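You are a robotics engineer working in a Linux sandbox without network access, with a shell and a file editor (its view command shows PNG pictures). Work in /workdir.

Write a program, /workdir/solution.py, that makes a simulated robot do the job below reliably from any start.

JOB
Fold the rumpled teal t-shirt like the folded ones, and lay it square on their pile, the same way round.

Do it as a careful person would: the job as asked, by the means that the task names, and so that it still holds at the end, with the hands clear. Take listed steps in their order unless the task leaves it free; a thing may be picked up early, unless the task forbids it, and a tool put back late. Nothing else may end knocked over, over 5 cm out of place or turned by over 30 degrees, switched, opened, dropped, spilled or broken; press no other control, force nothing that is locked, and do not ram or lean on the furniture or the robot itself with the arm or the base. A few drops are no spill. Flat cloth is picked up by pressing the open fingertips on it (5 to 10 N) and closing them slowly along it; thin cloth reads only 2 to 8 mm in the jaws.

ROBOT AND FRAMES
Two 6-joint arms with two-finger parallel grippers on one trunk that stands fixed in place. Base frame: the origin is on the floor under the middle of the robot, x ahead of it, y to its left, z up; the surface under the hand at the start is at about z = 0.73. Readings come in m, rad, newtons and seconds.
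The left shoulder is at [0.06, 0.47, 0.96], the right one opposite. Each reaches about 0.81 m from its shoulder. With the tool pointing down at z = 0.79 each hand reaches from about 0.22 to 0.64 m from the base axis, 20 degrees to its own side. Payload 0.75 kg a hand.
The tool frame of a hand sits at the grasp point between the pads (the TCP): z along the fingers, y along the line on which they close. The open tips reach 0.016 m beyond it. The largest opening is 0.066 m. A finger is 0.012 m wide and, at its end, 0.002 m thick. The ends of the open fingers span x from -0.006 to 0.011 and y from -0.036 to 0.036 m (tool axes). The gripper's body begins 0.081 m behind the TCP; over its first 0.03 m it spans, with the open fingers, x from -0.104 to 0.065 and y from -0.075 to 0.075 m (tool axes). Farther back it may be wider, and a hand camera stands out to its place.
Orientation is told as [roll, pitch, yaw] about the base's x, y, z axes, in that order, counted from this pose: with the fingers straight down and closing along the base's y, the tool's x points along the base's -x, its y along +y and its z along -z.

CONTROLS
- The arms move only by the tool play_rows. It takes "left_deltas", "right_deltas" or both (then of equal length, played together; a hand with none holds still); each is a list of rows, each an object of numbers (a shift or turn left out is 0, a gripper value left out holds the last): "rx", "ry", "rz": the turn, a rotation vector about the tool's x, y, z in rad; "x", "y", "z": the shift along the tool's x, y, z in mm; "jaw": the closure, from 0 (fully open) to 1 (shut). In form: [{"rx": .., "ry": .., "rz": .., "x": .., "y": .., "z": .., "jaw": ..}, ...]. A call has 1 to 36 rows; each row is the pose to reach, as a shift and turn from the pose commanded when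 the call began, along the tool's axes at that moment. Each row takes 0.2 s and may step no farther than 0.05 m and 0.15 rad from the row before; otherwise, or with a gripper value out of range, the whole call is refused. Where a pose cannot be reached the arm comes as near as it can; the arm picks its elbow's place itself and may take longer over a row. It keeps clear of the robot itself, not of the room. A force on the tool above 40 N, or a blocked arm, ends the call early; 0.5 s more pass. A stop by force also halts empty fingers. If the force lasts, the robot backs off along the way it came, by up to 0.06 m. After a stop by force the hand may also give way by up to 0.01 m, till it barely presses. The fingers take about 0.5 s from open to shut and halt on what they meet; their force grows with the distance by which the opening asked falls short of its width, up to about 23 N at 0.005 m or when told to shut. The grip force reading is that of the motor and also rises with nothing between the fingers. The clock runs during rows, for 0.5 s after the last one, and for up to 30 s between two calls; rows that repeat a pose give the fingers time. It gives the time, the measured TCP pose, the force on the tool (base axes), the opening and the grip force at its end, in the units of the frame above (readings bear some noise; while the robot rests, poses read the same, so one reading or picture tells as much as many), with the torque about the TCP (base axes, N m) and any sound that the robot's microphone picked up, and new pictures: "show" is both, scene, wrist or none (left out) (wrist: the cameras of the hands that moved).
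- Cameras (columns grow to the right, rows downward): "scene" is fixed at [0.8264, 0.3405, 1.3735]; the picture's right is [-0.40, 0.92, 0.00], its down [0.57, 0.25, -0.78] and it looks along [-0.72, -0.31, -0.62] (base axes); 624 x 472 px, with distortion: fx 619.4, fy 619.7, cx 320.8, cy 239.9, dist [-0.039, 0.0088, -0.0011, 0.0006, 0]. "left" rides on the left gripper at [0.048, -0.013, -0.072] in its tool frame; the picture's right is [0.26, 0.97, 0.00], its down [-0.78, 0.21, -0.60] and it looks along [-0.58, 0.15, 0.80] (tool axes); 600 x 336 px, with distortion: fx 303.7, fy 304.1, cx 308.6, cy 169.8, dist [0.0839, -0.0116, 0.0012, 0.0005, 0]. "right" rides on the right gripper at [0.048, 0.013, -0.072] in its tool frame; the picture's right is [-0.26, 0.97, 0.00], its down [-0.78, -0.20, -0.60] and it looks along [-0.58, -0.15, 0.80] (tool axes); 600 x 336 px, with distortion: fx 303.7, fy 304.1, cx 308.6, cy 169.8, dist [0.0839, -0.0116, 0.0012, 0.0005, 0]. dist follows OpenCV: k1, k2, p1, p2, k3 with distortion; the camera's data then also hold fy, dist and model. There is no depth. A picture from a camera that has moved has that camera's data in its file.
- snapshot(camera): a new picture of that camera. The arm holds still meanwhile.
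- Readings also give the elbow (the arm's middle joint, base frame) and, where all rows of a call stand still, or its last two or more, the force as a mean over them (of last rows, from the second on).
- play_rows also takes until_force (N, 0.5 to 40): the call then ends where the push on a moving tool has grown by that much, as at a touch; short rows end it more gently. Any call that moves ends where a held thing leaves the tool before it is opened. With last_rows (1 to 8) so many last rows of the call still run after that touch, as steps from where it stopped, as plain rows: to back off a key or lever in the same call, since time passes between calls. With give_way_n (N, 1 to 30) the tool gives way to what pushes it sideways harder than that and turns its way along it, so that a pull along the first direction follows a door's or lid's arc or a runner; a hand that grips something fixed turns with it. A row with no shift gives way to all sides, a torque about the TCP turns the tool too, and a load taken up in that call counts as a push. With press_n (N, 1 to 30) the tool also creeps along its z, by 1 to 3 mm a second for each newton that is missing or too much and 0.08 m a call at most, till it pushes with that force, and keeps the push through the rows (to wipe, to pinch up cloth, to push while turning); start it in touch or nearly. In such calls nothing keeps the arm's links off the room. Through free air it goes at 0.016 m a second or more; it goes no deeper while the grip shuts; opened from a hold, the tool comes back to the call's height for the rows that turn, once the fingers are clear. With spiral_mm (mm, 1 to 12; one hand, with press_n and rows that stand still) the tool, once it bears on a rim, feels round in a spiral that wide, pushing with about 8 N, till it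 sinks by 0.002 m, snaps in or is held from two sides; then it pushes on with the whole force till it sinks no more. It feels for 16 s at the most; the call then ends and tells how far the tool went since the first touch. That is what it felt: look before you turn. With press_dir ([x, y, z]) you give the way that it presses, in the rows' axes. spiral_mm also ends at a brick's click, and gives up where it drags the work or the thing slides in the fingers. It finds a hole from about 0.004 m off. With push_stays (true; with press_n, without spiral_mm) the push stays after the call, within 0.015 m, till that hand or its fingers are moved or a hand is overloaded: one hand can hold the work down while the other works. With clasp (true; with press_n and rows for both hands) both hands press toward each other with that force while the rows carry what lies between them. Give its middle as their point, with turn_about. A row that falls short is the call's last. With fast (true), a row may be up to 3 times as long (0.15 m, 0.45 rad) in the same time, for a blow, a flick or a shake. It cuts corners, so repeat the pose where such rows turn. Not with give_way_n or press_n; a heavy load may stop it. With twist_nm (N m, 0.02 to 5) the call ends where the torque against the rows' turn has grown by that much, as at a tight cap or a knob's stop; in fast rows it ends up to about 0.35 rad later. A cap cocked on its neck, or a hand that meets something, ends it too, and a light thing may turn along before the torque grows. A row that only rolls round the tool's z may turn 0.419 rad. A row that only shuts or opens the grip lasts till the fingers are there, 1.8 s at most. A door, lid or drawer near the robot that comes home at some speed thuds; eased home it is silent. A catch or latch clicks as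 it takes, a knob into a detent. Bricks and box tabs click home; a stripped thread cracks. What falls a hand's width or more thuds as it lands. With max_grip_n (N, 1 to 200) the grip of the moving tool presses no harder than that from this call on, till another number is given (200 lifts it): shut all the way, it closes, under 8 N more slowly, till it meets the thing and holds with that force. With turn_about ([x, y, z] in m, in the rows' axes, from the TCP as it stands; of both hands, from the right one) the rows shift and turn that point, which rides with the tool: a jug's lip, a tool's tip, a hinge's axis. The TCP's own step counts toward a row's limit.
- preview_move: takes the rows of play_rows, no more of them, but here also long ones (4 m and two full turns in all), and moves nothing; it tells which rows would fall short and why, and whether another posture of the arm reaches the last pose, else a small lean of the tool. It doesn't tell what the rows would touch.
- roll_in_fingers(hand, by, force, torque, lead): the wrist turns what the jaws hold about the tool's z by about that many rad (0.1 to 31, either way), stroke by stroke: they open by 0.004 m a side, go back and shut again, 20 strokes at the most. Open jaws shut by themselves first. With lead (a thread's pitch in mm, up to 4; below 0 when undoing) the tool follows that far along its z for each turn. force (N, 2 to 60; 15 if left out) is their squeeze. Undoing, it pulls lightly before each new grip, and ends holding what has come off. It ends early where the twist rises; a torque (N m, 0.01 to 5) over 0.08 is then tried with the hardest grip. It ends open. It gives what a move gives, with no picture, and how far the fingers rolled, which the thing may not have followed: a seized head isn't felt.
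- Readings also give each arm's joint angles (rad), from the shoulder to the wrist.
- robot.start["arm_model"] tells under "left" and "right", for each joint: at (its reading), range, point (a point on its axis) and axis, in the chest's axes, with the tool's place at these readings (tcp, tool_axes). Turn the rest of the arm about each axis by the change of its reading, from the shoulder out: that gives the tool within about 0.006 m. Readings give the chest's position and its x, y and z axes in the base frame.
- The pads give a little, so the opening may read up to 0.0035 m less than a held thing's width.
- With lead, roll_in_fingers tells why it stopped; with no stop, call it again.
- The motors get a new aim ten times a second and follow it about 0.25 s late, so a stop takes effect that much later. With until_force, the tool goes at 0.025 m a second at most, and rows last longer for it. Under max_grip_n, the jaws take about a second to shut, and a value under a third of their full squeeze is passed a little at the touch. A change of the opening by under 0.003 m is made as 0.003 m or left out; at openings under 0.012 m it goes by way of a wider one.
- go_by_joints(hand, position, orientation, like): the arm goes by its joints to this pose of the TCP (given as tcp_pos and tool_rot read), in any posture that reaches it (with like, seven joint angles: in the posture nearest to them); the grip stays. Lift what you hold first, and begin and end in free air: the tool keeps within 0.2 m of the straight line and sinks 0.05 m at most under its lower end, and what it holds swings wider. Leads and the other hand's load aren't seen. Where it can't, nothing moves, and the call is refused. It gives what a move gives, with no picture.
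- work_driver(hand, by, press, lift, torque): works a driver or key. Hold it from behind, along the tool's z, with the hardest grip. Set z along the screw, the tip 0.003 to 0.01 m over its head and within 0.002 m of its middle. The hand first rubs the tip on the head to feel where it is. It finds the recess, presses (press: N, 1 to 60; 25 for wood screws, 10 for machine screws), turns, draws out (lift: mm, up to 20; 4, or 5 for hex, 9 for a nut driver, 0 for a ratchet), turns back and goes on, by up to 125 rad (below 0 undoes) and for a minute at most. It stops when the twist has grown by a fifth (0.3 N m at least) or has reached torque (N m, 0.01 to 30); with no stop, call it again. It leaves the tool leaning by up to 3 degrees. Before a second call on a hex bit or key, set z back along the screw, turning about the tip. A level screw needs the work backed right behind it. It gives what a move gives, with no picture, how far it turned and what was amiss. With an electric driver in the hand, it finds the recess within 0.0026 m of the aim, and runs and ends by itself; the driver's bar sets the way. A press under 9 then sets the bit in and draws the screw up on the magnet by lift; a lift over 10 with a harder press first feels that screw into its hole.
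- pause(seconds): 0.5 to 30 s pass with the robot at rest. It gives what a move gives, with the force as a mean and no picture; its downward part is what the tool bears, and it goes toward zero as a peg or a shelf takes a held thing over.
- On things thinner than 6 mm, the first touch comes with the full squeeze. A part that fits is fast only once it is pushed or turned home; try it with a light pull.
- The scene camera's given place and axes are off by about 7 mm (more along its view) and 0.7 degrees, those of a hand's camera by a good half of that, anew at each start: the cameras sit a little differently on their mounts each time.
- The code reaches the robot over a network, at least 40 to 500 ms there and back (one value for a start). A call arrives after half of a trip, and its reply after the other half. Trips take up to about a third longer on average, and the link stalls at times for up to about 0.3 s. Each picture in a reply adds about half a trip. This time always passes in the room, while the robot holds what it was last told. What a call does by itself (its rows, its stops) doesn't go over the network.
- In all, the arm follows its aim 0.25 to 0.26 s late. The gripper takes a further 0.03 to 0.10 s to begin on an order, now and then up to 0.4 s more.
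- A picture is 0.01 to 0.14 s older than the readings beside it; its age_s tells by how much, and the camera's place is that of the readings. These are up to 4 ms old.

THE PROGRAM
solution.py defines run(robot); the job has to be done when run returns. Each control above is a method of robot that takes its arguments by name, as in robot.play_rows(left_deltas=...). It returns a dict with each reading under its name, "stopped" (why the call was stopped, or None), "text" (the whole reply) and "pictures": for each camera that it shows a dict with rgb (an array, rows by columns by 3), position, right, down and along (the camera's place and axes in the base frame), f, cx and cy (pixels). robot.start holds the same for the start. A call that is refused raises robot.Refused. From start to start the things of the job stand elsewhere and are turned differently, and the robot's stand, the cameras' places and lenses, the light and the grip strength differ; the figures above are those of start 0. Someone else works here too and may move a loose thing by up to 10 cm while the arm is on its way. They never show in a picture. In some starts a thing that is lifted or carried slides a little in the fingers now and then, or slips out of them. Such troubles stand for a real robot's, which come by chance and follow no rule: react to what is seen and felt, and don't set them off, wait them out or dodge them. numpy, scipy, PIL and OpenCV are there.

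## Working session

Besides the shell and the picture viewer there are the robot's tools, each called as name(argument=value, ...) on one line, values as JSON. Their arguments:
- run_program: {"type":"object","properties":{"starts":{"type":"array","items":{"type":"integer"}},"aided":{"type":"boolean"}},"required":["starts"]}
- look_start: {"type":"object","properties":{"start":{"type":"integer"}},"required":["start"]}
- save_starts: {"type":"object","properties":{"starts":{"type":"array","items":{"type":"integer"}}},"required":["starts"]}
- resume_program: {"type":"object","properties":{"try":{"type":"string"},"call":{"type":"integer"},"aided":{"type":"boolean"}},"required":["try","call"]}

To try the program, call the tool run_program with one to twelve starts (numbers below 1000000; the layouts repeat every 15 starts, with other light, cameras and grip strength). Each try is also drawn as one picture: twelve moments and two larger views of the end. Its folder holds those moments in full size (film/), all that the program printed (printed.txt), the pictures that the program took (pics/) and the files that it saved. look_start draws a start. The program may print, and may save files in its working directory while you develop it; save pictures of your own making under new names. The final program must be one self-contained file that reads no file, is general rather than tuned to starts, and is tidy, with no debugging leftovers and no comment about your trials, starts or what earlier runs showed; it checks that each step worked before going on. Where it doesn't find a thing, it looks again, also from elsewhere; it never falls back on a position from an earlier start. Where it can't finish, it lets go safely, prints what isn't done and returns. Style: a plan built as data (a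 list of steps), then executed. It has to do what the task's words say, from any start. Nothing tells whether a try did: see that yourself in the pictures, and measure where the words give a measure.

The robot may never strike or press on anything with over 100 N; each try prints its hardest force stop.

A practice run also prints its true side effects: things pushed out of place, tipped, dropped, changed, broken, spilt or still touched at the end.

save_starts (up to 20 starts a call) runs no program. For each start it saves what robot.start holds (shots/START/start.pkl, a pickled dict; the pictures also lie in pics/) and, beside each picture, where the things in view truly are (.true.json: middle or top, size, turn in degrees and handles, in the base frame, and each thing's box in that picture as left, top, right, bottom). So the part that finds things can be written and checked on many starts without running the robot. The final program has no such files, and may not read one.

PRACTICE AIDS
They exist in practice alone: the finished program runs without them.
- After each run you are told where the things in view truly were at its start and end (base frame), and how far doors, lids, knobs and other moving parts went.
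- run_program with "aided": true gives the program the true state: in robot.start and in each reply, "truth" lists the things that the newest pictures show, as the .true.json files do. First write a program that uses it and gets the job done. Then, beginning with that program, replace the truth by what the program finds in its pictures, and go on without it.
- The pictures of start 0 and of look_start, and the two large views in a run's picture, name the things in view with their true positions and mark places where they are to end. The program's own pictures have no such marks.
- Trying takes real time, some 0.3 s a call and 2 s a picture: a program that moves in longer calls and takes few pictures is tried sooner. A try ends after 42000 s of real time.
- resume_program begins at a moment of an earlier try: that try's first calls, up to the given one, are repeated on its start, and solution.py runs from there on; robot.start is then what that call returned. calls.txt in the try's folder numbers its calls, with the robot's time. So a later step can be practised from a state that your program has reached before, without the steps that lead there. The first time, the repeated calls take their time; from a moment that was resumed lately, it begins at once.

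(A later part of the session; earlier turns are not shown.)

View /workdir/viz/a.png

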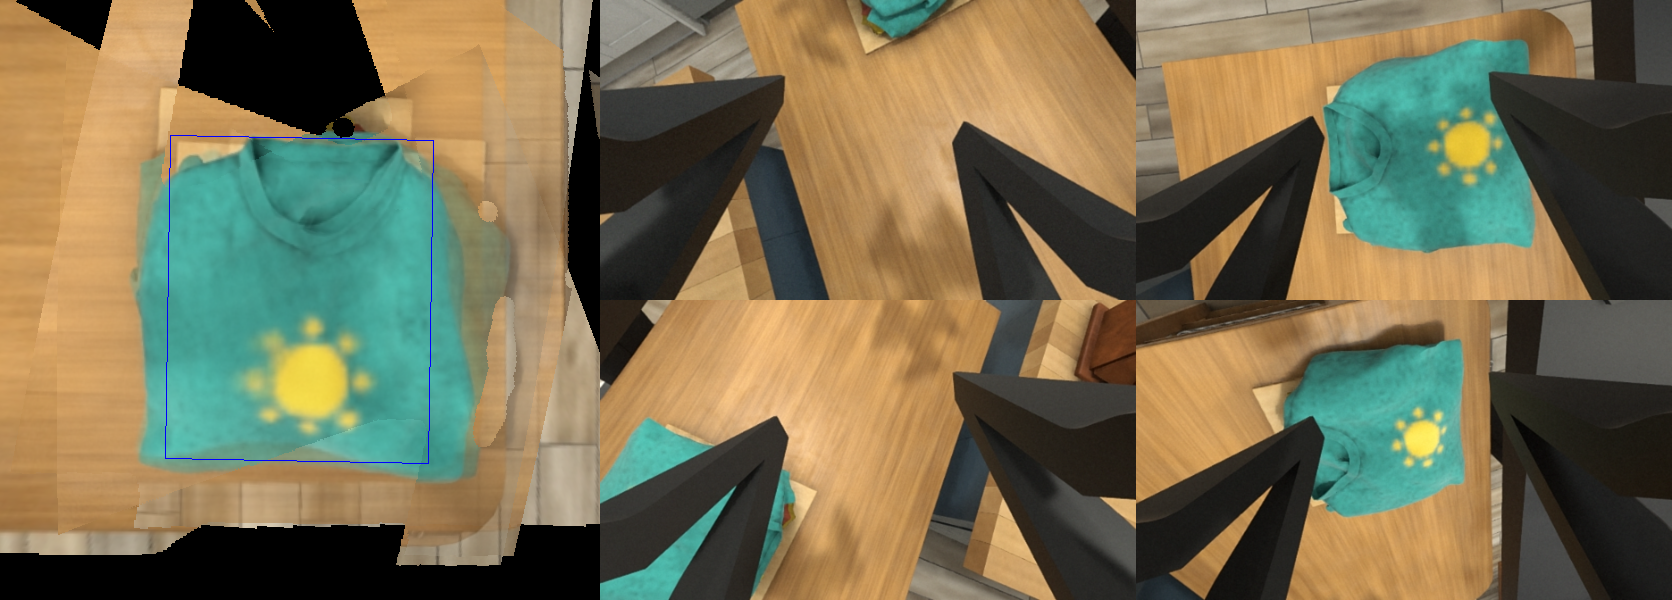

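```bash
cd /workdir; wc -l src/*.py dev/*.py; cat src/p1_arm.py src/p2_view.py
```

```text
   254 src/p1_arm.py
   260 src/p2_view.py
   245 src/p3_find.py
   206 src/p4_plan.py
   233 src/p5_job.py
   126 dev/base0.py
    68 dev/base1.py
    26 dev/c1.py
    49 dev/c2.py
    25 dev/c3.py
    77 dev/cal0.py
    36 dev/cal1.py
    27 dev/cal2.py
    47 dev/dry.py
    16 dev/e1.py
     5 dev/e2.py
    32 dev/e3.py
    39 dev/e4.py
    26 dev/e5.py
    53 dev/e6.py
    19 dev/e7.py
    41 dev/f0.py
     9 dev/f1.py
    13 dev/f2.py
    10 dev/f3.py
    14 dev/f4.py
    14 dev/f5.py
     5 dev/f6.py
    19 dev/f7.py
    38 dev/fake.py
     1 dev/fake_truth.py
    33 dev/g1.py
    15 dev/g2.py
    10 dev/g3.py
    18 dev/sheet.py
    18 dev/t1.py
    20 dev/t10.py
    10 dev/t2.py
    10 dev/t3.py
    11 dev/t4.py
    21 dev/t5.py
    25 dev/t6.py
    10 dev/t7.py
    14 dev/t8.py
    20 dev/t9.py
    22 dev/v1.py
    11 dev/vis0.py
    43 dev/wrap.py
     6 dev/x1.py
    13 dev/x2.py
    49 dev/x3.py
    43 dev/x4.py
    21 dev/x5.py
    15 dev/x6.py
     5 dev/y.py
  2496 total
"""Fold the teal t-shirt like the ones on the pile and lay it square on top of them.

The arms are first calibrated against the grain of the table. The shirt is then shaken out, laid
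flat by its hem, both sides are folded under, and it is halved while it is carried to the pile.
Points on the table are complex numbers x + iy in the base frame; a direction is one of length 1.
"""
from collections import namedtuple

import cv2
import numpy as np
from scipy.optimize import least_squares
from scipy.spatial.transform import Rotation

TABLE_Z = 0.73
UP = np.array([0.0, 0.0, 1.0])


class Setback(Exception):
    """A step did not work out; the plan says where to go on from."""


# ---------------------------------------------------------------- geometry

def at(point, z):
    point = np.asarray(point)
    return np.stack(np.broadcast_arrays(point.real, point.imag, z), -1).astype(float)


def flat(position):
    return position[..., 0] + 1j * position[..., 1]


def unit(vector):
    return vector / np.abs(vector)


def turn(vector):
    return Rotation.from_rotvec(vector).as_matrix()


def turn_between(first, second):
    """The rotation vector, in the axes of `first`, that leads to `second`."""
    return Rotation.from_matrix(first.T @ second).as_rotvec()


def excess(value):
    return np.maximum(value, 0.0) ** 2


FINGERS_DOWN = np.diag([-1.0, 1.0, -1.0])


def tool_axes(yaw, pitch=0.0, roll=0.0):
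    """The hand's camera faces `yaw`; the fingers lean ahead by `pitch` and to the left by `roll`."""
    angles = np.stack(np.broadcast_arrays(yaw, -np.asarray(pitch), roll), -1)
    matrices = Rotation.from_euler("ZYX", angles.reshape(-1, 3)).as_matrix()
    return matrices.reshape(angles.shape[:-1] + (3, 3)) @ FINGERS_DOWN


# ---------------------------------------------------------------- arms

ELBOW = np.array([0.0596, 0.0, 0.3])
UPPER_ARM, ELBOW_OFFSET = np.linalg.norm(ELBOW), np.arctan2(ELBOW[0], ELBOW[2])
FOREARM, HAND, FINGERTIP, JAW_SPAN = 0.3, 0.2, 0.016, 0.066
WRIST_REACH, FULL_STRETCH = 0.58, 0.598
STAND_FRONT, STAND_TOP = 0.175, 0.85
GRIPPER_BODY = np.array([(x, side * y, z) for side in (1, -1) for x, y, z in (
    (0.068, 0.03, -0.081), (0.03, 0.075, -0.081), (-0.03, 0.075, -0.081), (-0.104, 0.03, -0.081),
    (-0.118, 0.02, -0.12), (0.07, 0.02, -0.12), (0.0, 0.055, -0.04), (0.0, 0.04, -HAND))])
# Expected size of an arm's errors: joint offsets, shift and tilt of its base, shift and turn of its camera.
ERROR_SIZES = np.array([0.01, 0.01, 0.012, 0.04, 0.04, 0.07] + [0.004, 0.004, 0.012, 0.004, 0.004]
                       + [0.004] * 3 + [0.007] * 3)
ARM_ERRORS = 11

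Pose = namedtuple("Pose", "position axes")


def gripper_body(position, axes):
    return position[..., None, :] + GRIPPER_BODY @ np.swapaxes(axes, -1, -2)


class Arm:
    """Kinematics of one arm, and the difference between where it reads and where it truly is."""

    def __init__(self, name, side):
        self.name, self.side = name, side
        self.shoulder = np.array([0.06, 0.47 * side, 0.96])
        self.errors = np.zeros(len(ERROR_SIZES))
        self.opening = JAW_SPAN
        self.read = self.angles = self.width = self.command = self.goal = self.fingers = None

    def take_reading(self, reply):
        axes = Rotation.from_euler("xyz", reply[f"{self.name}_tool_rot"]).as_matrix() @ FINGERS_DOWN
        self.read = Pose(np.array(reply[f"{self.name}_tcp_pos"]), axes)
        self.angles = np.delete(reply[f"{self.name}_joint angles"], 2)
        self.angles[[0, 3, 5]] *= -self.side
        self.width = reply[f"{self.name}_gripper_width"]

    def stay(self):
        """Take the place where the hand has come to rest as the one commanded."""
        self.command, self.goal = self.read, self.pose()

    def links(self, angles):
        """A point on each joint's axis, that axis, and the pose of the tool."""
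        position, axes, points, hinges = self.shoulder, np.eye(3), [], []
        for angle, hinge, link in zip(angles, np.eye(3)[[2, 1, 1, 2, 1, 2]],
                                      (0 * UP, ELBOW, FOREARM * UP, 0 * UP, 0 * UP, HAND * UP)):
            points.append(position)
            hinges.append(axes @ hinge)
            axes = axes @ turn(angle * hinge)
            position = position + axes @ link
        return np.array(points), np.array(hinges), Pose(position, axes)

    def solve(self, position, axes):
        """Joint angles for any number of poses, and the distance of the wrist from the shoulder."""
        wrist = position - HAND * axes[..., 2] - self.shoulder
        distance = np.linalg.norm(wrist, axis=-1)
        swing = np.angle(flat(wrist))
        bend = np.arccos(np.clip((distance ** 2 - UPPER_ARM ** 2 - FOREARM ** 2) / (2 * UPPER_ARM * FOREARM), -1, 1))
        lean = np.arctan2(np.abs(flat(wrist)), wrist[..., 2]) - np.angle(UPPER_ARM + FOREARM * np.exp(1j * bend))
        out = np.exp(1j * swing)
        forearm = np.stack([at(out * np.cos(lean + bend), -np.sin(lean + bend)), at(1j * out, 0.0),
                            at(out * np.sin(lean + bend), np.cos(lean + bend))], -2)
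        hand = forearm @ axes
        return np.stack([swing, lean - ELBOW_OFFSET, bend + ELBOW_OFFSET,
                         np.arctan2(hand[..., 1, 2], hand[..., 0, 2]), np.arccos(np.clip(hand[..., 2, 2], -1, 1)),
                         np.arctan2(hand[..., 2, 1], -hand[..., 2, 0])], -1), distance

    def strain(self, position, axes, floor=TABLE_Z):
        """Grows from 0 as a pose nears the arm's limits or the gripper nears the floor or the stand."""
        angles, distance = self.solve(position, axes)
        body = gripper_body(position, axes)
        off_stand = np.maximum(body[..., 0] - STAND_FRONT, body[..., 2] - STAND_TOP).min(-1)
        return (excess((distance - WRIST_REACH) / 0.015) + excess((np.abs(angles[..., 0]) - 1.6) / 0.2)
                + excess((angles[..., 1] - 1.12) / 0.07)
                + excess((angles[..., 2] - 2.9) / 0.12) + excess((np.abs(angles[..., 3]) - 2.0) / 0.4)
                + excess((angles[..., 4] - 2.0) / 0.12) + excess((0.45 - angles[..., 4]) / 0.2)
                + excess((np.abs(angles[..., 5]) - 2.8) / 0.15)
                + excess((floor + 0.03 - body[..., 2].min(-1)) / 0.012) + excess((0.025 - off_stand) / 0.01))

    def within_reach(self, pose):
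        """This pose, drawn toward the shoulder if the arm is too short for it."""
        wrist = pose.position - HAND * pose.axes[:, 2] - self.shoulder
        return Pose(pose.position - wrist * max(1 - FULL_STRETCH / np.linalg.norm(wrist), 0.0), pose.axes)

    def error_slope(self, angles, point):
        """How each of the errors shifts and turns something that rides on the hand at this point."""
        points, hinges, tool = self.links(angles)
        eye, zero = np.eye(3), np.zeros((3, 3))
        tilt = np.cross(eye[:2], point - at(0.4, TABLE_Z)).T
        return np.block([[np.cross(hinges, point - points).T, eye, tilt, tool.axes, zero],
                         [hinges.T, zero, eye[:, :2], zero, tool.axes]])

    def corrected(self, pose, angles, sign):
        twist = sign * self.error_slope(angles, pose.position)[:, :ARM_ERRORS] @ self.errors[:ARM_ERRORS]
        return Pose(pose.position + twist[:3], turn(twist[3:]) @ pose.axes)

    def pose(self):
        """Where the tool truly is."""
        return self.corrected(self.read, self.angles, 1)

    def aim(self, pose):
        """The pose to command so that the tool truly comes to this one."""
        return self.corrected(pose, self.solve(*pose)[0], -1)


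# ---------------------------------------------------------------- motion

ROW_SHIFT, ROW_TURN, ROWS_PER_CALL = 0.045, 0.135, 36
CLEAR_HEIGHT = 0.88

# Where the hands go next ({arm: Pose}), how wide they open on the way, and in how many rows at least.
Way = namedtuple("Way", "poses opening rows", defaults=(None, 1))


def rows_needed(first, second):
    return max(np.linalg.norm(second.position - first.position) / ROW_SHIFT,
               np.linalg.norm(turn_between(first.axes, second.axes)) / ROW_TURN)


def straight(arm, start, end, share):
    return Pose(start.position + share * (end.position - start.position),
                start.axes @ turn(share * turn_between(start.axes, end.axes)))


def by_joints(arm, start, end, share):
    """Between two poses in free air; the hand does not dip on the way."""
    first, last = arm.solve(*start)[0], arm.solve(*end)[0]
    position, axes = arm.links(first + share * (last - first))[2]
    lowest = min(start.position[2] + share * (end.position[2] - start.position[2]), 1.0)
    return arm.within_reach(Pose(position + max(lowest - position[2], 0.0) * UP, axes))


class Body:
    """Moves both arms through true poses and keeps their readings."""

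    def __init__(self, robot):
        self.robot = robot
        self.arms = self.left, self.right = Arm("left", 1), Arm("right", -1)
        self.reply = robot.start
        for arm in self.arms:
            arm.take_reading(robot.start)
            arm.stay()

    def move(self, *ways, between=straight, show=None, **options):
        """Go through the ways; returns why the robot stopped early, or None."""
        arms = [arm for arm in self.arms if any(arm in way.poses for way in ways)]
        paths = {arm: [(arm.goal, arm.opening)] for arm in arms}
        for way in ways:
            ends = {arm: (paths[arm][-1][0], way.poses.get(arm) or paths[arm][-1][0]) for arm in arms}
            samples = [[between(arm, *ends[arm], k / 8) for k in range(9)] for arm in arms]
            count = max(way.rows, int(np.ceil(8 * max(rows_needed(*pair) for poses in samples
                                                      for pair in zip(poses, poses[1:])))))
            for arm in arms:
                before = paths[arm][-1][1]
                after = way.opening if way.opening is not None and arm in way.poses else before
                paths[arm] += [(between(arm, *ends[arm], k / count), before + (after - before) * k / count)
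                               for k in range(1, count + 1)]
        return self.play({arm: path[1:] for arm, path in paths.items()}, show, **options)

    def play(self, paths, show=None, **options):
        length = len(next(iter(paths.values())))
        for first in range(0, length, ROWS_PER_CALL):
            call = dict(options)
            if show and first + ROWS_PER_CALL >= length:
                call["show"] = show
            for arm, path in paths.items():
                call[f"{arm.name}_deltas"] = self.rows(arm, path[first:first + ROWS_PER_CALL], options.get("fast"))
            self.reply = self.robot.play_rows(**call)
            for arm in self.arms:
                arm.take_reading(self.reply)
            for arm in paths:
                if self.reply["stopped"] or any(key.startswith(f"{arm.name} hand out") for key in self.reply):
                    arm.stay()
            if self.reply["stopped"]:
                return self.reply["stopped"]
        return None

    @staticmethod
    def rows(arm, path, fast):
        origin, rows = arm.command, []
        longest = 3.25 if fast else 1.08
        for arm.goal, arm.opening in path:
            aim = arm.aim(arm.goal)
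            arm.command = straight(arm, arm.command, aim, longest / max(rows_needed(arm.command, aim), longest))
            numbers = [*1000 * origin.axes.T @ (arm.command.position - origin.position),
                       *turn_between(origin.axes, arm.command.axes), np.clip(1 - arm.opening / JAW_SPAN, 0, 1)]
            rows.append(dict(zip(("x", "y", "z", "rx", "ry", "rz", "jaw"), map(float, numbers))))
        return rows

    def views(self):
        """The hand cameras' pictures of the last reply."""
        pictures = self.reply.get("pictures") or {}
        return [View(arm, pictures[arm.name]) for arm in self.arms if arm.name in pictures]


# ---------------------------------------------------------------- pictures

def blur(image, sigma):
    return cv2.GaussianBlur(np.asarray(image, np.float32), (0, 0), sigma)


def morph(mask, operation, radius):
    disc = cv2.getStructuringElement(cv2.MORPH_ELLIPSE, (2 * radius + 1,) * 2)
    return cv2.morphologyEx(mask.astype(np.uint8), operation, disc) > 0


def outline_of(mask):
    """The pixels round the largest patch of a mask, or None."""
    contours = cv2.findContours(mask.astype(np.uint8), cv2.RETR_EXTERNAL, cv2.CHAIN_APPROX_NONE)[0]
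    return max(contours, key=cv2.contourArea) if contours else None


def filled(contour, shape):
    mask = np.zeros(shape, np.uint8)
    return mask > 0 if contour is None else cv2.drawContours(mask, [contour], 0, 1, -1) > 0


class Grid:
    """A regular grid over a horizontal plane: rows run along x, columns along y."""

    def __init__(self, low, high, cell):
        self.low, self.cell = low, cell
        self.points = np.arange(low.real, high.real, cell)[:, None] + 1j * np.arange(low.imag, high.imag, cell)
        self.shape = self.points.shape

    def place_of(self, contour):
        return self.low + self.cell * (contour[:, 0, 1] + 1j * contour[:, 0, 0])

    def sample(self, image, points):
        """The image's values at these points, interpolated."""
        index = (np.asarray(points) - self.low) / self.cell
        row, column = np.clip(index.real, 0, self.shape[0] - 1.001), np.clip(index.imag, 0, self.shape[1] - 1.001)
        i, j, u, v = row.astype(int), column.astype(int), row % 1, column % 1
        return ((1 - u) * ((1 - v) * image[i, j] + v * image[i, j + 1])
                + u * ((1 - v) * image[i + 1, j] + v * image[i + 1, j + 1]))

    def depth(self, mask):
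        """How far each cell lies inside the mask; negative outside."""
        inner, outer = (cv2.distanceTransform(part.astype(np.uint8), cv2.DIST_L2, 5) for part in (mask, ~mask))
        return self.cell * np.where(mask, inner - 0.5, 0.5 - outer)


class View:
    """A hand camera's picture, the kinds of surface in it, and the camera's true place."""

    def __init__(self, arm, picture):
        self.arm, self.rgb = arm, picture["rgb"]
        self.lens = np.array([[picture["f"], 0, picture["cx"]], [0, picture["fy"], picture["cy"]], [0, 0, 1]])
        self.distortion = np.asarray(picture["dist"], float)
        self.read = Pose(np.asarray(picture["position"], float),
                         np.stack([picture["right"], picture["down"], picture["along"]], 1))
        self.mount = Pose(arm.read.axes.T @ (self.read.position - arm.read.position), arm.read.axes.T @ self.read.axes)
        self.slope = arm.error_slope(arm.angles, self.read.position)
        self.twist = self.slope @ arm.errors
        red, green, blue = np.moveaxis(blur(self.rgb, 0.8) + 4, -1, 0)
        redness, blueness = np.log(red / green), np.log(blue / green)
        self.blueness = blueness
        self.shade = np.log(self.rgb.sum(-1, dtype=np.float32) + 10)
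        self.teal = (redness < -0.22) & (blueness < 0.3 * -redness) & (green > 45)
        self.light = (red + green + blue) / np.percentile(red + green + blue, 85)
        self.hidden = morph(morph(~self.teal & (self.light < 0.42), cv2.MORPH_OPEN, 3), cv2.MORPH_DILATE, 4)
        if arm.fingers is not None and arm.width > JAW_SPAN - 0.004:
            self.hidden |= arm.fingers
        self.wood = (blueness < -0.24) & (blueness > -0.8) & (np.abs(redness + 0.6 * blueness) < 0.13)
        self.yellow = (blueness < -0.15) & (redness > -0.22) & (redness < 0.02 - 0.15 * blueness)
        self.orange = (redness > 0.33) & (redness > -1.3 * blueness) & (blueness < -0.05)

    def camera(self):
        return Pose(self.read.position + self.twist[:3], turn(self.twist[3:]) @ self.read.axes)

    def pixels_of(self, ray):
        x, y = (ray[..., k] / np.maximum(ray[..., 2], 1e-3) for k in (0, 1))
        k1, k2, p1, p2, k3 = self.distortion
        r = np.minimum(x * x + y * y, 2.5)
        gain = 1 + r * (k1 + r * (k2 + r * k3))
        bent = np.stack([x * gain + 2 * p1 * x * y + p2 * (r + 2 * x * x),
                         y * gain + 2 * p2 * x * y + p1 * (r + 2 * y * y)], -1)
        return np.where((r < 2.5)[..., None], bent * self.lens.diagonal()[:2] + self.lens[:2, 2], -9).astype(np.float32)

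    def chart(self, grid, z, *images):
        """Where the plane at this height is in sight, then each image as it lies on that plane."""
        pixels = self.pixels_of(self.rays_to(grid.points, z))
        layers = [cv2.remap(np.asarray(image, np.float32), pixels, None, cv2.INTER_LINEAR)
                  for image in (~self.hidden, *images)]
        return [layers[0] > 0.99] + layers[1:]

    def footprint(self, points):
        """The length of table that one pixel covers at these points."""
        origin = self.camera().position
        height = origin[2] - TABLE_Z
        return (np.abs(points - flat(origin)) ** 2 + height ** 2) / (height * self.lens[0, 0])

    def drift(self, points):
        """How these charted points of the table move as the camera shifts and turns."""
        ray = at(points, TABLE_Z) - self.camera().position
        moves = [axis + 0 * ray for axis in np.eye(3)] + [np.cross(axis, ray) for axis in np.eye(3)]
        return np.stack([move[:, :2] - ray[:, :2] * move[:, 2:] / ray[:, 2:] for move in moves], -1)

    def rays_to(self, points, z=TABLE_Z):
        origin, axes = self.camera()
        return (at(points, z) - origin) @ axes

    def points_of(self, rays):
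        origin, axes = self.camera()
        rays = rays @ axes.T
        return flat(origin + rays * (TABLE_Z - origin[2]) / rays[:, 2:])


def mask_fingers(arm, views):
    """The open fingers are what is dark in nearly every picture of a hand's camera."""
    own = [view for view in views if view.arm is arm]
    dark = np.percentile([view.light for view in own], 70, axis=0) < 0.6
    arm.fingers = morph(morph(dark, cv2.MORPH_OPEN, 3), cv2.MORPH_DILATE, 4)
    for view in own:
        view.hidden |= arm.fingers


# ---------------------------------------------------------------- calibration

GRAIN_GRID = Grid(0.14 - 0.6j, 0.955 + 0.455j, 0.002)
PATCH = 24

# Patches of the table in one view: their numbers, the rays to them, and how sharply each is fixed.
Ties = namedtuple("Ties", "view patches rays weights")


def grain(view):
    """The table's fine texture, charted and of even contrast, and where it is known."""
    bare = morph(morph(view.wood, cv2.MORPH_CLOSE, 2), cv2.MORPH_ERODE, 5)
    seen, shade, bare = view.chart(GRAIN_GRID, TABLE_Z, view.shade, bare)
    known = (seen & (bare > 0.99) & (view.footprint(GRAIN_GRID.points) < 0.005)).astype(np.float32)

    def mean(image, sigma):
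        return blur(image * known, sigma) / (blur(known, sigma) + 1e-3)

    detail = mean(shade, 0.8) - mean(shade, 4)
    return np.clip(detail / np.sqrt(mean(detail ** 2, 8) + 1e-6), -2, 2) * known, known


def search_grain(view, pattern, covered):
    """Shift and turn a view on the table to where its grain best fits the pattern."""
    texture, known = grain(view)
    middle = np.argwhere(known).mean(0)
    spectra = [np.fft.rfft2(image) for image in (pattern, covered)]
    fits = []
    for degrees in np.arange(-10.5, 10.6, 1.5):
        warp = cv2.getRotationMatrix2D(tuple(middle[::-1]), degrees, 1)
        match, overlap = (np.roll(np.fft.irfft2(spectrum * np.fft.rfft2(cv2.warpAffine(image, warp, known.shape[::-1])).conj(),
                                                known.shape), (35, 35), (0, 1))[:71, :71]
                          for spectrum, image in zip(spectra, (texture, known)))
        score = match / np.sqrt(np.abs(overlap) + 1000)
        fits.append((score.max(), np.radians(degrees), np.unravel_index(score.argmax(), score.shape)))
    _, angle, (rows, columns) = max(fits)
    pivot = GRAIN_GRID.low + GRAIN_GRID.cell * complex(*middle)
    shift = (flat(view.camera().position) - pivot) * (np.exp(1j * angle) - 1)
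    view.twist = view.twist + np.r_[at(shift + GRAIN_GRID.cell * complex(rows - 35, columns - 35), 0.0), angle * UP]


def tie_grain(view, pattern, covered, scales):
    """Settle a view on the pattern, coarse to fine; None where the two do not agree."""
    for scale in scales:
        texture, known = grain(view)
        texture, wanted = blur(texture, scale), blur(pattern, scale)
        shared = morph(known * covered, cv2.MORPH_ERODE, 2)
        if shared.sum() < 2000:
            return None
        gradient = np.stack(np.gradient((texture + wanted) / 2, GRAIN_GRID.cell), -1)[shared]
        slope = np.einsum("ni,nia->na", gradient, view.drift(GRAIN_GRID.points[shared]))
        misfit = (texture - wanted)[shared]
        trust = 1 / (1 + 2 * misfit ** 2)
        damping = np.diag([3e5] * 3 + [3e4] * 3)
        view.twist = view.twist + 1.5 * np.linalg.solve(slope.T * trust @ slope + damping, slope.T * trust @ misfit)
    if np.corrcoef(texture[shared], wanted[shared])[0, 1] < 0.6:
        return None
    cells = np.argwhere(shared) // PATCH
    patches, index = np.unique(cells[:, 0] * 100 + cells[:, 1], return_inverse=True)
    weights = np.zeros((len(patches), 2, 2))
    np.add.at(weights, index, gradient[:, :, None] * gradient[:, None, :] * trust[:, None, None] / 30)
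    middles = GRAIN_GRID.low + GRAIN_GRID.cell * PATCH * (patches // 100 + 1j * (patches % 100) + 0.5 + 0.5j)
    return Ties(view, patches, view.rays_to(middles), weights)


def fit_errors(arms, ties):
    """Find the errors of the arms with which all views put each patch in the same place.

    Returns the views that agree with the result.
    """
    patches, size = np.unique(np.concatenate([tie.patches for tie in ties])), len(ERROR_SIZES)
    prior = np.diag(np.tile(ERROR_SIZES, len(arms)) ** -2.0)
    trust = np.ones(len(ties))
    for _ in range(20):
        errors = np.concatenate([arm.errors for arm in arms])
        terms, total = [], np.zeros((len(patches), 2, 2)) + np.eye(2)
        mean_place, mean_slope = np.zeros((len(patches), 2)), np.zeros((len(patches), 2, len(errors)))
        for tie, share in zip(ties, trust):
            view, index = tie.view, np.searchsorted(patches, tie.patches)
            view.twist = view.slope @ view.arm.errors
            points = view.points_of(tie.rays)
            place, slope = at(points, 0.0)[:, :2], np.zeros((len(points), 2, len(errors)))
            first = size * arms.index(view.arm)
            slope[..., first:first + size] = view.drift(points) @ view.slope
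            weights = share * (tie.weights + 1e4 * np.eye(2))
            total[index] += weights
            mean_place[index] += np.einsum("nij,nj->ni", weights, place)
            mean_slope[index] += weights @ slope
            terms.append((index, place, slope, weights))
        total -= np.eye(2)
        mean_place, mean_slope = np.linalg.solve(total, mean_place[..., None])[..., 0], np.linalg.solve(total, mean_slope)
        normal, pull, misfits = prior.copy(), prior @ errors, []
        for index, place, slope, weights in terms:
            miss, slope = place - mean_place[index], slope - mean_slope[index]
            normal += np.einsum("nia,nib->ab", slope, weights @ slope)
            pull += np.einsum("nia,nij,nj->a", slope, weights, miss)
            misfits.append(np.sqrt(np.mean(miss ** 2)))
        for arm, part in zip(arms, np.split(errors - np.linalg.solve(normal, pull), len(arms))):
            arm.errors = part
        trust = 1 / (1 + (np.array(misfits) / max(1.5 * np.median(misfits), 0.001)) ** 2) ** 2
    return [tie.view for tie, misfit in zip(ties, misfits) if misfit < 0.004]


def calibrate(arms, views):
    """Set the arms' errors from overlapping views of the table; returns the views that bear them out."""
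    areas = {view: grain(view)[1].sum() for view in views}
    views = sorted((view for view in views if areas[view] > 3000), key=areas.get, reverse=True)
    if len(views) < 4:
        return []
    total, count = grain(views[0])
    ties = {views[0]: None}
    for view in views[1:] * 2:
        if view not in ties:
            view.twist = view.slope @ view.arm.errors
            pattern = total / np.sqrt(np.maximum(count * (count + 1) / 2, 1))
            search_grain(view, pattern, (count > 0).astype(np.float32))
            if tie_grain(view, pattern, count > 0, (2, 1.5, 1.2, 1, 0.7, 0.7)):
                ties[view] = grain(view)
                total, count = total + ties[view][0], count + ties[view][1]
    agreeing = list(ties)
    for _ in range(3):
        charts = {view: grain(view) for view in agreeing}
        total, count = (sum(chart[k] for chart in charts.values()) for k in (0, 1))
        found = []
        for view in views:
            texture, known = charts.get(view, (0, 0))
            found.append(tie_grain(view, (total - texture) / np.maximum(count - known, 1), count > known, (1.2, 0.8, 0.7)))
        found = [tie for tie in found if tie]
        if len(found) < 4:
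            return []
        agreeing = fit_errors(arms, found)
        for view in views:
            view.twist = view.slope @ view.arm.errors
        if len(agreeing) < 4:
            return []
    return agreeing
```

```bash
cd /workdir; cat src/p3_find.py
```

```text
# ---------------------------------------------------------------- finding things

ROOM_GRID = Grid(0.05 - 0.9j, 1.2 + 0.7j, 0.004)
CLOTH_GRID = Grid(0.08 - 0.7j, 1.0 + 0.6j, 0.002)
CLOTH_Z = TABLE_Z + 0.005

# The small t-shirt as it lies flat.
HEM_WIDTH, SHIRT_LENGTH, NECK_TO_PRINT = 0.318, 0.43, 0.146

# A folded shirt: its middle, the direction of its collar, its size and the height of its top.
Folded = namedtuple("Folded", "middle collar width length top")


def mosaic(views, grid, z, *kinds):
    """Blend of the views' layers on a plane, the nearest and steepest counting most; and the views per cell."""
    total, weights, count = 0, 0, 0
    for view in views:
        seen, *layers = view.chart(grid, z, *(getattr(view, kind) for kind in kinds))
        weight = seen * (0.002 / view.footprint(grid.points)) ** 3
        total, weights, count = total + weight * np.array(layers), weights + weight, count + seen
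    return (*(total / (weights + 1e-9)), count)


def find_table(views):
    """How far each cell of ROOM_GRID lies inside the table's edge.

    The table is where the views' grain agrees, and the wood of the same colour that adjoins it.
    """
    textures = np.array([grain(view)[0] for view in views])
    pairs = np.abs(textures).sum(0) ** 2 - (textures ** 2).sum(0)
    agreement = blur(textures.sum(0) ** 2 - (textures ** 2).sum(0), 6) / (blur(pairs, 6) + 1)
    sure = morph(GRAIN_GRID.sample(np.pad(agreement[2:-2, 2:-2], 2), ROOM_GRID.points) > 0.65, cv2.MORPH_OPEN, 6)
    sure = filled(outline_of(morph(sure, cv2.MORPH_ERODE, 3)), ROOM_GRID.shape)
    if sure.sum() * ROOM_GRID.cell ** 2 < 0.06:
        return None
    wood, blueness, count = mosaic(views, ROOM_GRID, TABLE_Z, "wood", "blueness")
    alike = (wood > 0.7) & (count >= 2) & (blueness < np.median(blueness[sure & (wood > 0.7)]) + 0.11)
    _, patches = cv2.connectedComponents(morph(alike | sure, cv2.MORPH_OPEN, 6).astype(np.uint8))
    hull = cv2.convexHull(outline_of(patches == np.bincount(patches[sure]).argmax()))
    box = filled(cv2.boxPoints(cv2.minAreaRect(hull)).round().astype(np.int32)[:, None], ROOM_GRID.shape)
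    return ROOM_GRID.depth(filled(hull, ROOM_GRID.shape) | morph(box, cv2.MORPH_OPEN, 28))


def spot_pile(views, table):
    """Roughly where the pile's top shirt lies."""
    orange, _ = mosaic(views, ROOM_GRID, TABLE_Z + 0.04, "orange")
    contour = outline_of(morph((orange > 0.5) & (table > -0.08), cv2.MORPH_OPEN, 6))
    if contour is None or cv2.contourArea(contour) * ROOM_GRID.cell ** 2 < 0.01:
        return None
    return ROOM_GRID.points[filled(contour, ROOM_GRID.shape)].mean()


def evenly(points):
    """An outline anticlockwise, smoothed, with a point every 2 mm."""
    if np.sum(points.conj() * np.roll(points, -1)).imag < 0:
        points = points[::-1]
    points = sum(np.roll(points, k) for k in (-1, 0, 1)) / 3
    arc = np.r_[0, np.cumsum(np.abs(np.roll(points, -1) - points))]
    return np.interp(np.arange(0, arc[-1], 0.002), arc, np.r_[points, points[:1]])


def fit_rectangle(points):
    """Middle, long direction, width and length of the box that most of an outline follows."""
    ways = np.exp(1j * np.radians(np.arange(0, 180, 0.5)))
    local = points * ways.conj()[:, None]
    low, high = (np.percentile([local.real, local.imag], share, axis=2) for share in (8, 92))
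    size = high - low
    off = np.minimum(np.abs([local.real, local.imag] - low[..., None]), np.abs([local.real, local.imag] - high[..., None]))
    best = np.argmin(np.where(size[0] >= size[1], np.minimum(off.min(0) ** 2, 0.008 ** 2).sum(1), np.inf))
    return complex(*(low + high)[:, best] / 2) * ways[best], ways[best], size[1, best], size[0, best]


def find_pile(views, near):
    """The pile's top shirt, from views that see it from different sides."""
    grid = Grid(near - 0.22 - 0.22j, near + 0.22 + 0.22j, 0.002)

    def agreement(z):
        charts = [view.chart(grid, z, view.orange) for view in views]
        count, hits = sum(seen for seen, _ in charts), sum(seen * orange for seen, orange in charts)
        return ((hits > count - 0.5) & (count >= 2)).sum() / (((hits > 0.5) & (count >= 2)).sum() + 1)

    z = max(TABLE_Z + np.arange(0.01, 0.12, 0.004), key=agreement)
    orange, shade, count = mosaic(views, grid, z, "orange", "shade")
    mask = morph(orange > 0.6, cv2.MORPH_OPEN, 2)
    contour = outline_of(mask)
    if contour is None or len(contour) < 200 or (grid.sample(count, grid.place_of(contour)) < 1).mean() > 0.03:
        return None
    outline = evenly(grid.place_of(contour))
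    middle, way, width, length = fit_rectangle(outline)
    inside = morph(mask, cv2.MORPH_ERODE, 3)
    lines = np.abs(blur(shade, 0.8) - blur(shade, 2.5))
    local = (grid.points - middle) / way
    ends = [lines[inside & (np.abs(local.imag) < 0.06) & (np.abs(sign * local.real - length / 2 + 0.035) < 0.03)].mean()
            for sign in (1, -1)]
    if not (0.12 < width < length < 0.3 and max(ends) > 1.3 * min(ends)):
        return None
    way = way if ends[0] > ends[1] else -way
    along = ((outline - middle) / way).real
    return Folded(middle + way * (along.max() - length / 2) / 2, way, width, along.max() + length / 2, z + 0.011)


class Cloth:
    """The teal shirt as it lies: its outline, and the print if that shows."""

    def __init__(self, views, z=CLOTH_Z):
        grid = CLOTH_GRID
        teal, yellow, shade, count = mosaic(views, grid, z, "teal", "yellow", "shade")
        body = morph(teal > 0.7, cv2.MORPH_OPEN, 1)
        emblem = (yellow > 0.5) & morph(body, cv2.MORPH_CLOSE, 22)
        contour = outline_of(morph(body | emblem | (teal + yellow > 0.7) & morph(emblem, cv2.MORPH_DILATE, 2),
                                   cv2.MORPH_CLOSE, 1))
        self.mask = filled(contour, grid.shape)
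        self.area = self.mask.sum() * grid.cell ** 2
        self.whole = self.area > 0.008 and (count[morph(self.mask, cv2.MORPH_DILATE, 3)] == 0).sum() < 25
        if self.area == 0:
            return
        self.middle = grid.points[self.mask].mean()
        self.depth = grid.depth(self.mask)
        self.outline = evenly(grid.place_of(contour))
        self.plain = plain = morph(self.mask & ~morph(emblem, cv2.MORPH_DILATE, 2), cv2.MORPH_ERODE, 2)
        self.creases = plain * (blur(shade * plain, 3) / (blur(plain, 3) + 1e-3)
                                - blur(shade * plain, 0.7) / (blur(plain, 0.7) + 1e-3))
        disc = morph(emblem & self.mask, cv2.MORPH_OPEN, 8)
        self.emblem = grid.points[disc].mean() if disc.sum() * grid.cell ** 2 > 0.0012 else None

    def inside(self, points):
        return CLOTH_GRID.sample(self.depth, points)

    def has_moved(self, views):
        """Whether these views show bare table where the cloth lay."""
        wood, _ = mosaic(views, CLOTH_GRID, TABLE_Z, "wood")
        yellow, _ = mosaic(views, CLOTH_GRID, TABLE_Z, "yellow")
        return morph((wood > 0.8) & (yellow < 0.2) & (self.depth > 0.01) & self.plain, cv2.MORPH_OPEN, 3).sum() > 80

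    def tips(self, inset):
        """Two points just inside the ends of the cloth's longest extent."""
        spans = self.outline[:, None] - self.outline
        first, last = self.outline[list(np.unravel_index(np.abs(spans).argmax(), spans.shape))]
        cells = CLOTH_GRID.points[self.mask]
        return [tip + inset * unit(cells[np.abs(cells - tip) < 0.04].mean() - tip) for tip in (first, last)]

    def corners(self, span=15):
        """Indices of the outline's outward corners, and the angles it turns by there."""
        line = self.outline
        bend = np.angle((np.roll(line, -span) - line) / (line - np.roll(line, span)))
        peak = np.max([np.roll(bend, k) for k in range(-span // 2, span // 2 + 1)], 0)
        found = np.flatnonzero((bend == peak) & (bend > 0.7))
        return found, bend[found]

    def hem(self):
        """The stretch of the outline, corner to corner, that is the hem; None if it does not show."""
        line, best = self.outline, (1.0, None)
        corners, _ = self.corners()
        for first in corners:
            for last in corners:
                edge = np.roll(line, -first)[:(last - first) % len(line) + 1]
                chord = edge[-1] - edge[0]
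                if not -0.045 < abs(chord) - HEM_WIDTH < 0.03:
                    continue
                way = unit(chord)
                bow = np.abs(((edge - edge[0]) / way).imag).max()
                behind = edge[0] + chord * np.linspace(0.1, 0.9, 17)[:, None] + 1j * way * np.linspace(0.025, 0.12, 8)
                sides = [np.roll(line, -index)[step * 25] - line[index] for index, step in ((first, -1), (last, 1))]
                skew = max(abs(np.angle(side / (1j * way))) for side in sides)
                stitches = CLOTH_GRID.sample(self.creases, edge[10:-10, None] + 1j * way * np.arange(0.012, 0.03, 0.001))
                doubt = (((abs(chord) - HEM_WIDTH) / 0.06) ** 2 + (bow / 0.04) ** 2 + (skew / 0.9) ** 2
                         + 5 * (self.inside(behind) < 0).mean() + 0.5 * (stitches.mean(0).max() < 0.012))
                if doubt < best[0]:
                    best = (doubt, edge)
        return best[1]

    def reach(self, points, way, limit=0.4):
        """How far the cloth goes on from each of these points in one direction."""
        steps = np.arange(0, limit, 0.001)
        outside = self.inside(np.asarray(points)[..., None] + np.asarray(way)[..., None] * steps) < 0
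        return np.where(outside.any(-1), steps[outside.argmax(-1)], limit)

    def folded(self, top):
        """The shirt's box where it lies folded with the print on top, else None."""
        middle, way, width, length = fit_rectangle(self.outline)
        if self.emblem is None or length > 0.3:
            return None
        way = max((way * 1j ** k for k in range(4)), key=lambda way: ((middle - self.emblem) / way).real)
        local = (self.outline - middle) / way
        crest, neck = np.percentile(local.real, 8), local.real[np.abs(local.imag) < 0.07].max()
        right, left = np.percentile(local.imag, (8, 92))
        return Folded(middle + way * complex(crest + neck, right + left) / 2, way, left - right, neck - crest, top)

    def front(self):
        """The shirt's frame where it lies face up from hem to neck, else None."""
        if self.emblem is None:
            return None
        ways = np.exp(1j * np.radians(np.arange(0, 360, 2.0)))[:, None]
        starts = self.emblem + 1j * ways * np.linspace(-0.05, 0.05, 11)
        above, below = self.reach(starts, ways), self.reach(starts, -ways)
        misfit = (np.abs(above - NECK_TO_PRINT).mean(1) + np.abs(below - SHIRT_LENGTH + NECK_TO_PRINT).mean(1)
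                  + 3 * below.std(1))
        if misfit.min() > 0.06:
            return None
        way = ways[misfit.argmin(), 0]
        across = np.arange(-0.09, 0.0905, 0.002)
        top = self.reach(self.emblem + 1j * way * across, way)
        notch, first, last = max((np.mean(np.linspace(top[i], top[j], j - i + 1) - top[i:j + 1]), i, j)
                                 for i in range(len(top)) for j in range(i + 35, min(i + 66, len(top)))
                                 if abs(across[i] + across[j]) < 0.07)
        horns = self.emblem + way * (top[[first, last]] + 1j * across[[first, last]])
        hem = self.emblem - way * np.median(below[misfit.argmin()])
        if notch < 0.003 or abs(abs(horns.mean() - hem) - SHIRT_LENGTH) > 0.025:
            return None
        return Front(self, horns.mean(), hem)


class Front:
    """A shirt lying face up. Its frame has the hem at 0, x toward the neck and y to the left."""

    def __init__(self, cloth, neck, hem):
        self.cloth, self.neck = cloth, neck
        self.set_hem(hem)
        rows = np.linspace(0.04, 0.2, 17)
        edges = {side: cloth.reach(self.place(rows), side * 1j * self.way) for side in (1, -1)}
        spread = [side for side in edges if np.median(edges[side]) > 0.135]
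        if len(spread) == 1:
            offsets = spread[0] * (edges[spread[0]] - HEM_WIDTH / 2)
        else:
            offsets = (edges[1] - edges[-1]) / 2
        offset = np.median(offsets * self.length / (self.length - rows))
        self.set_hem(self.place(1j * np.clip(offset, -0.03, 0.03)))

    def set_hem(self, point):
        self.hem, self.way, self.length = point, unit(self.neck - point), abs(self.neck - point)

    def place(self, local):
        return self.hem + self.way * local

    def sides(self, side):
        """How far the cloth reaches to one side of the middle line, from the hem up to the shoulder."""
        return self.cloth.reach(self.place(np.linspace(0.03, self.length - 0.05, 35)), side * 1j * self.way)

    def ends(self, offset, inset=0.02):
        """The points just inside hem and shoulder on a line beside the middle."""
        starts = self.place(np.array([0.1, self.length - 0.1]) + 1j * offset)
        ways = np.array([-self.way, self.way])
        return starts + ways * (np.minimum(self.cloth.reach(starts, ways), [0.12, 0.095]) - inset)
```

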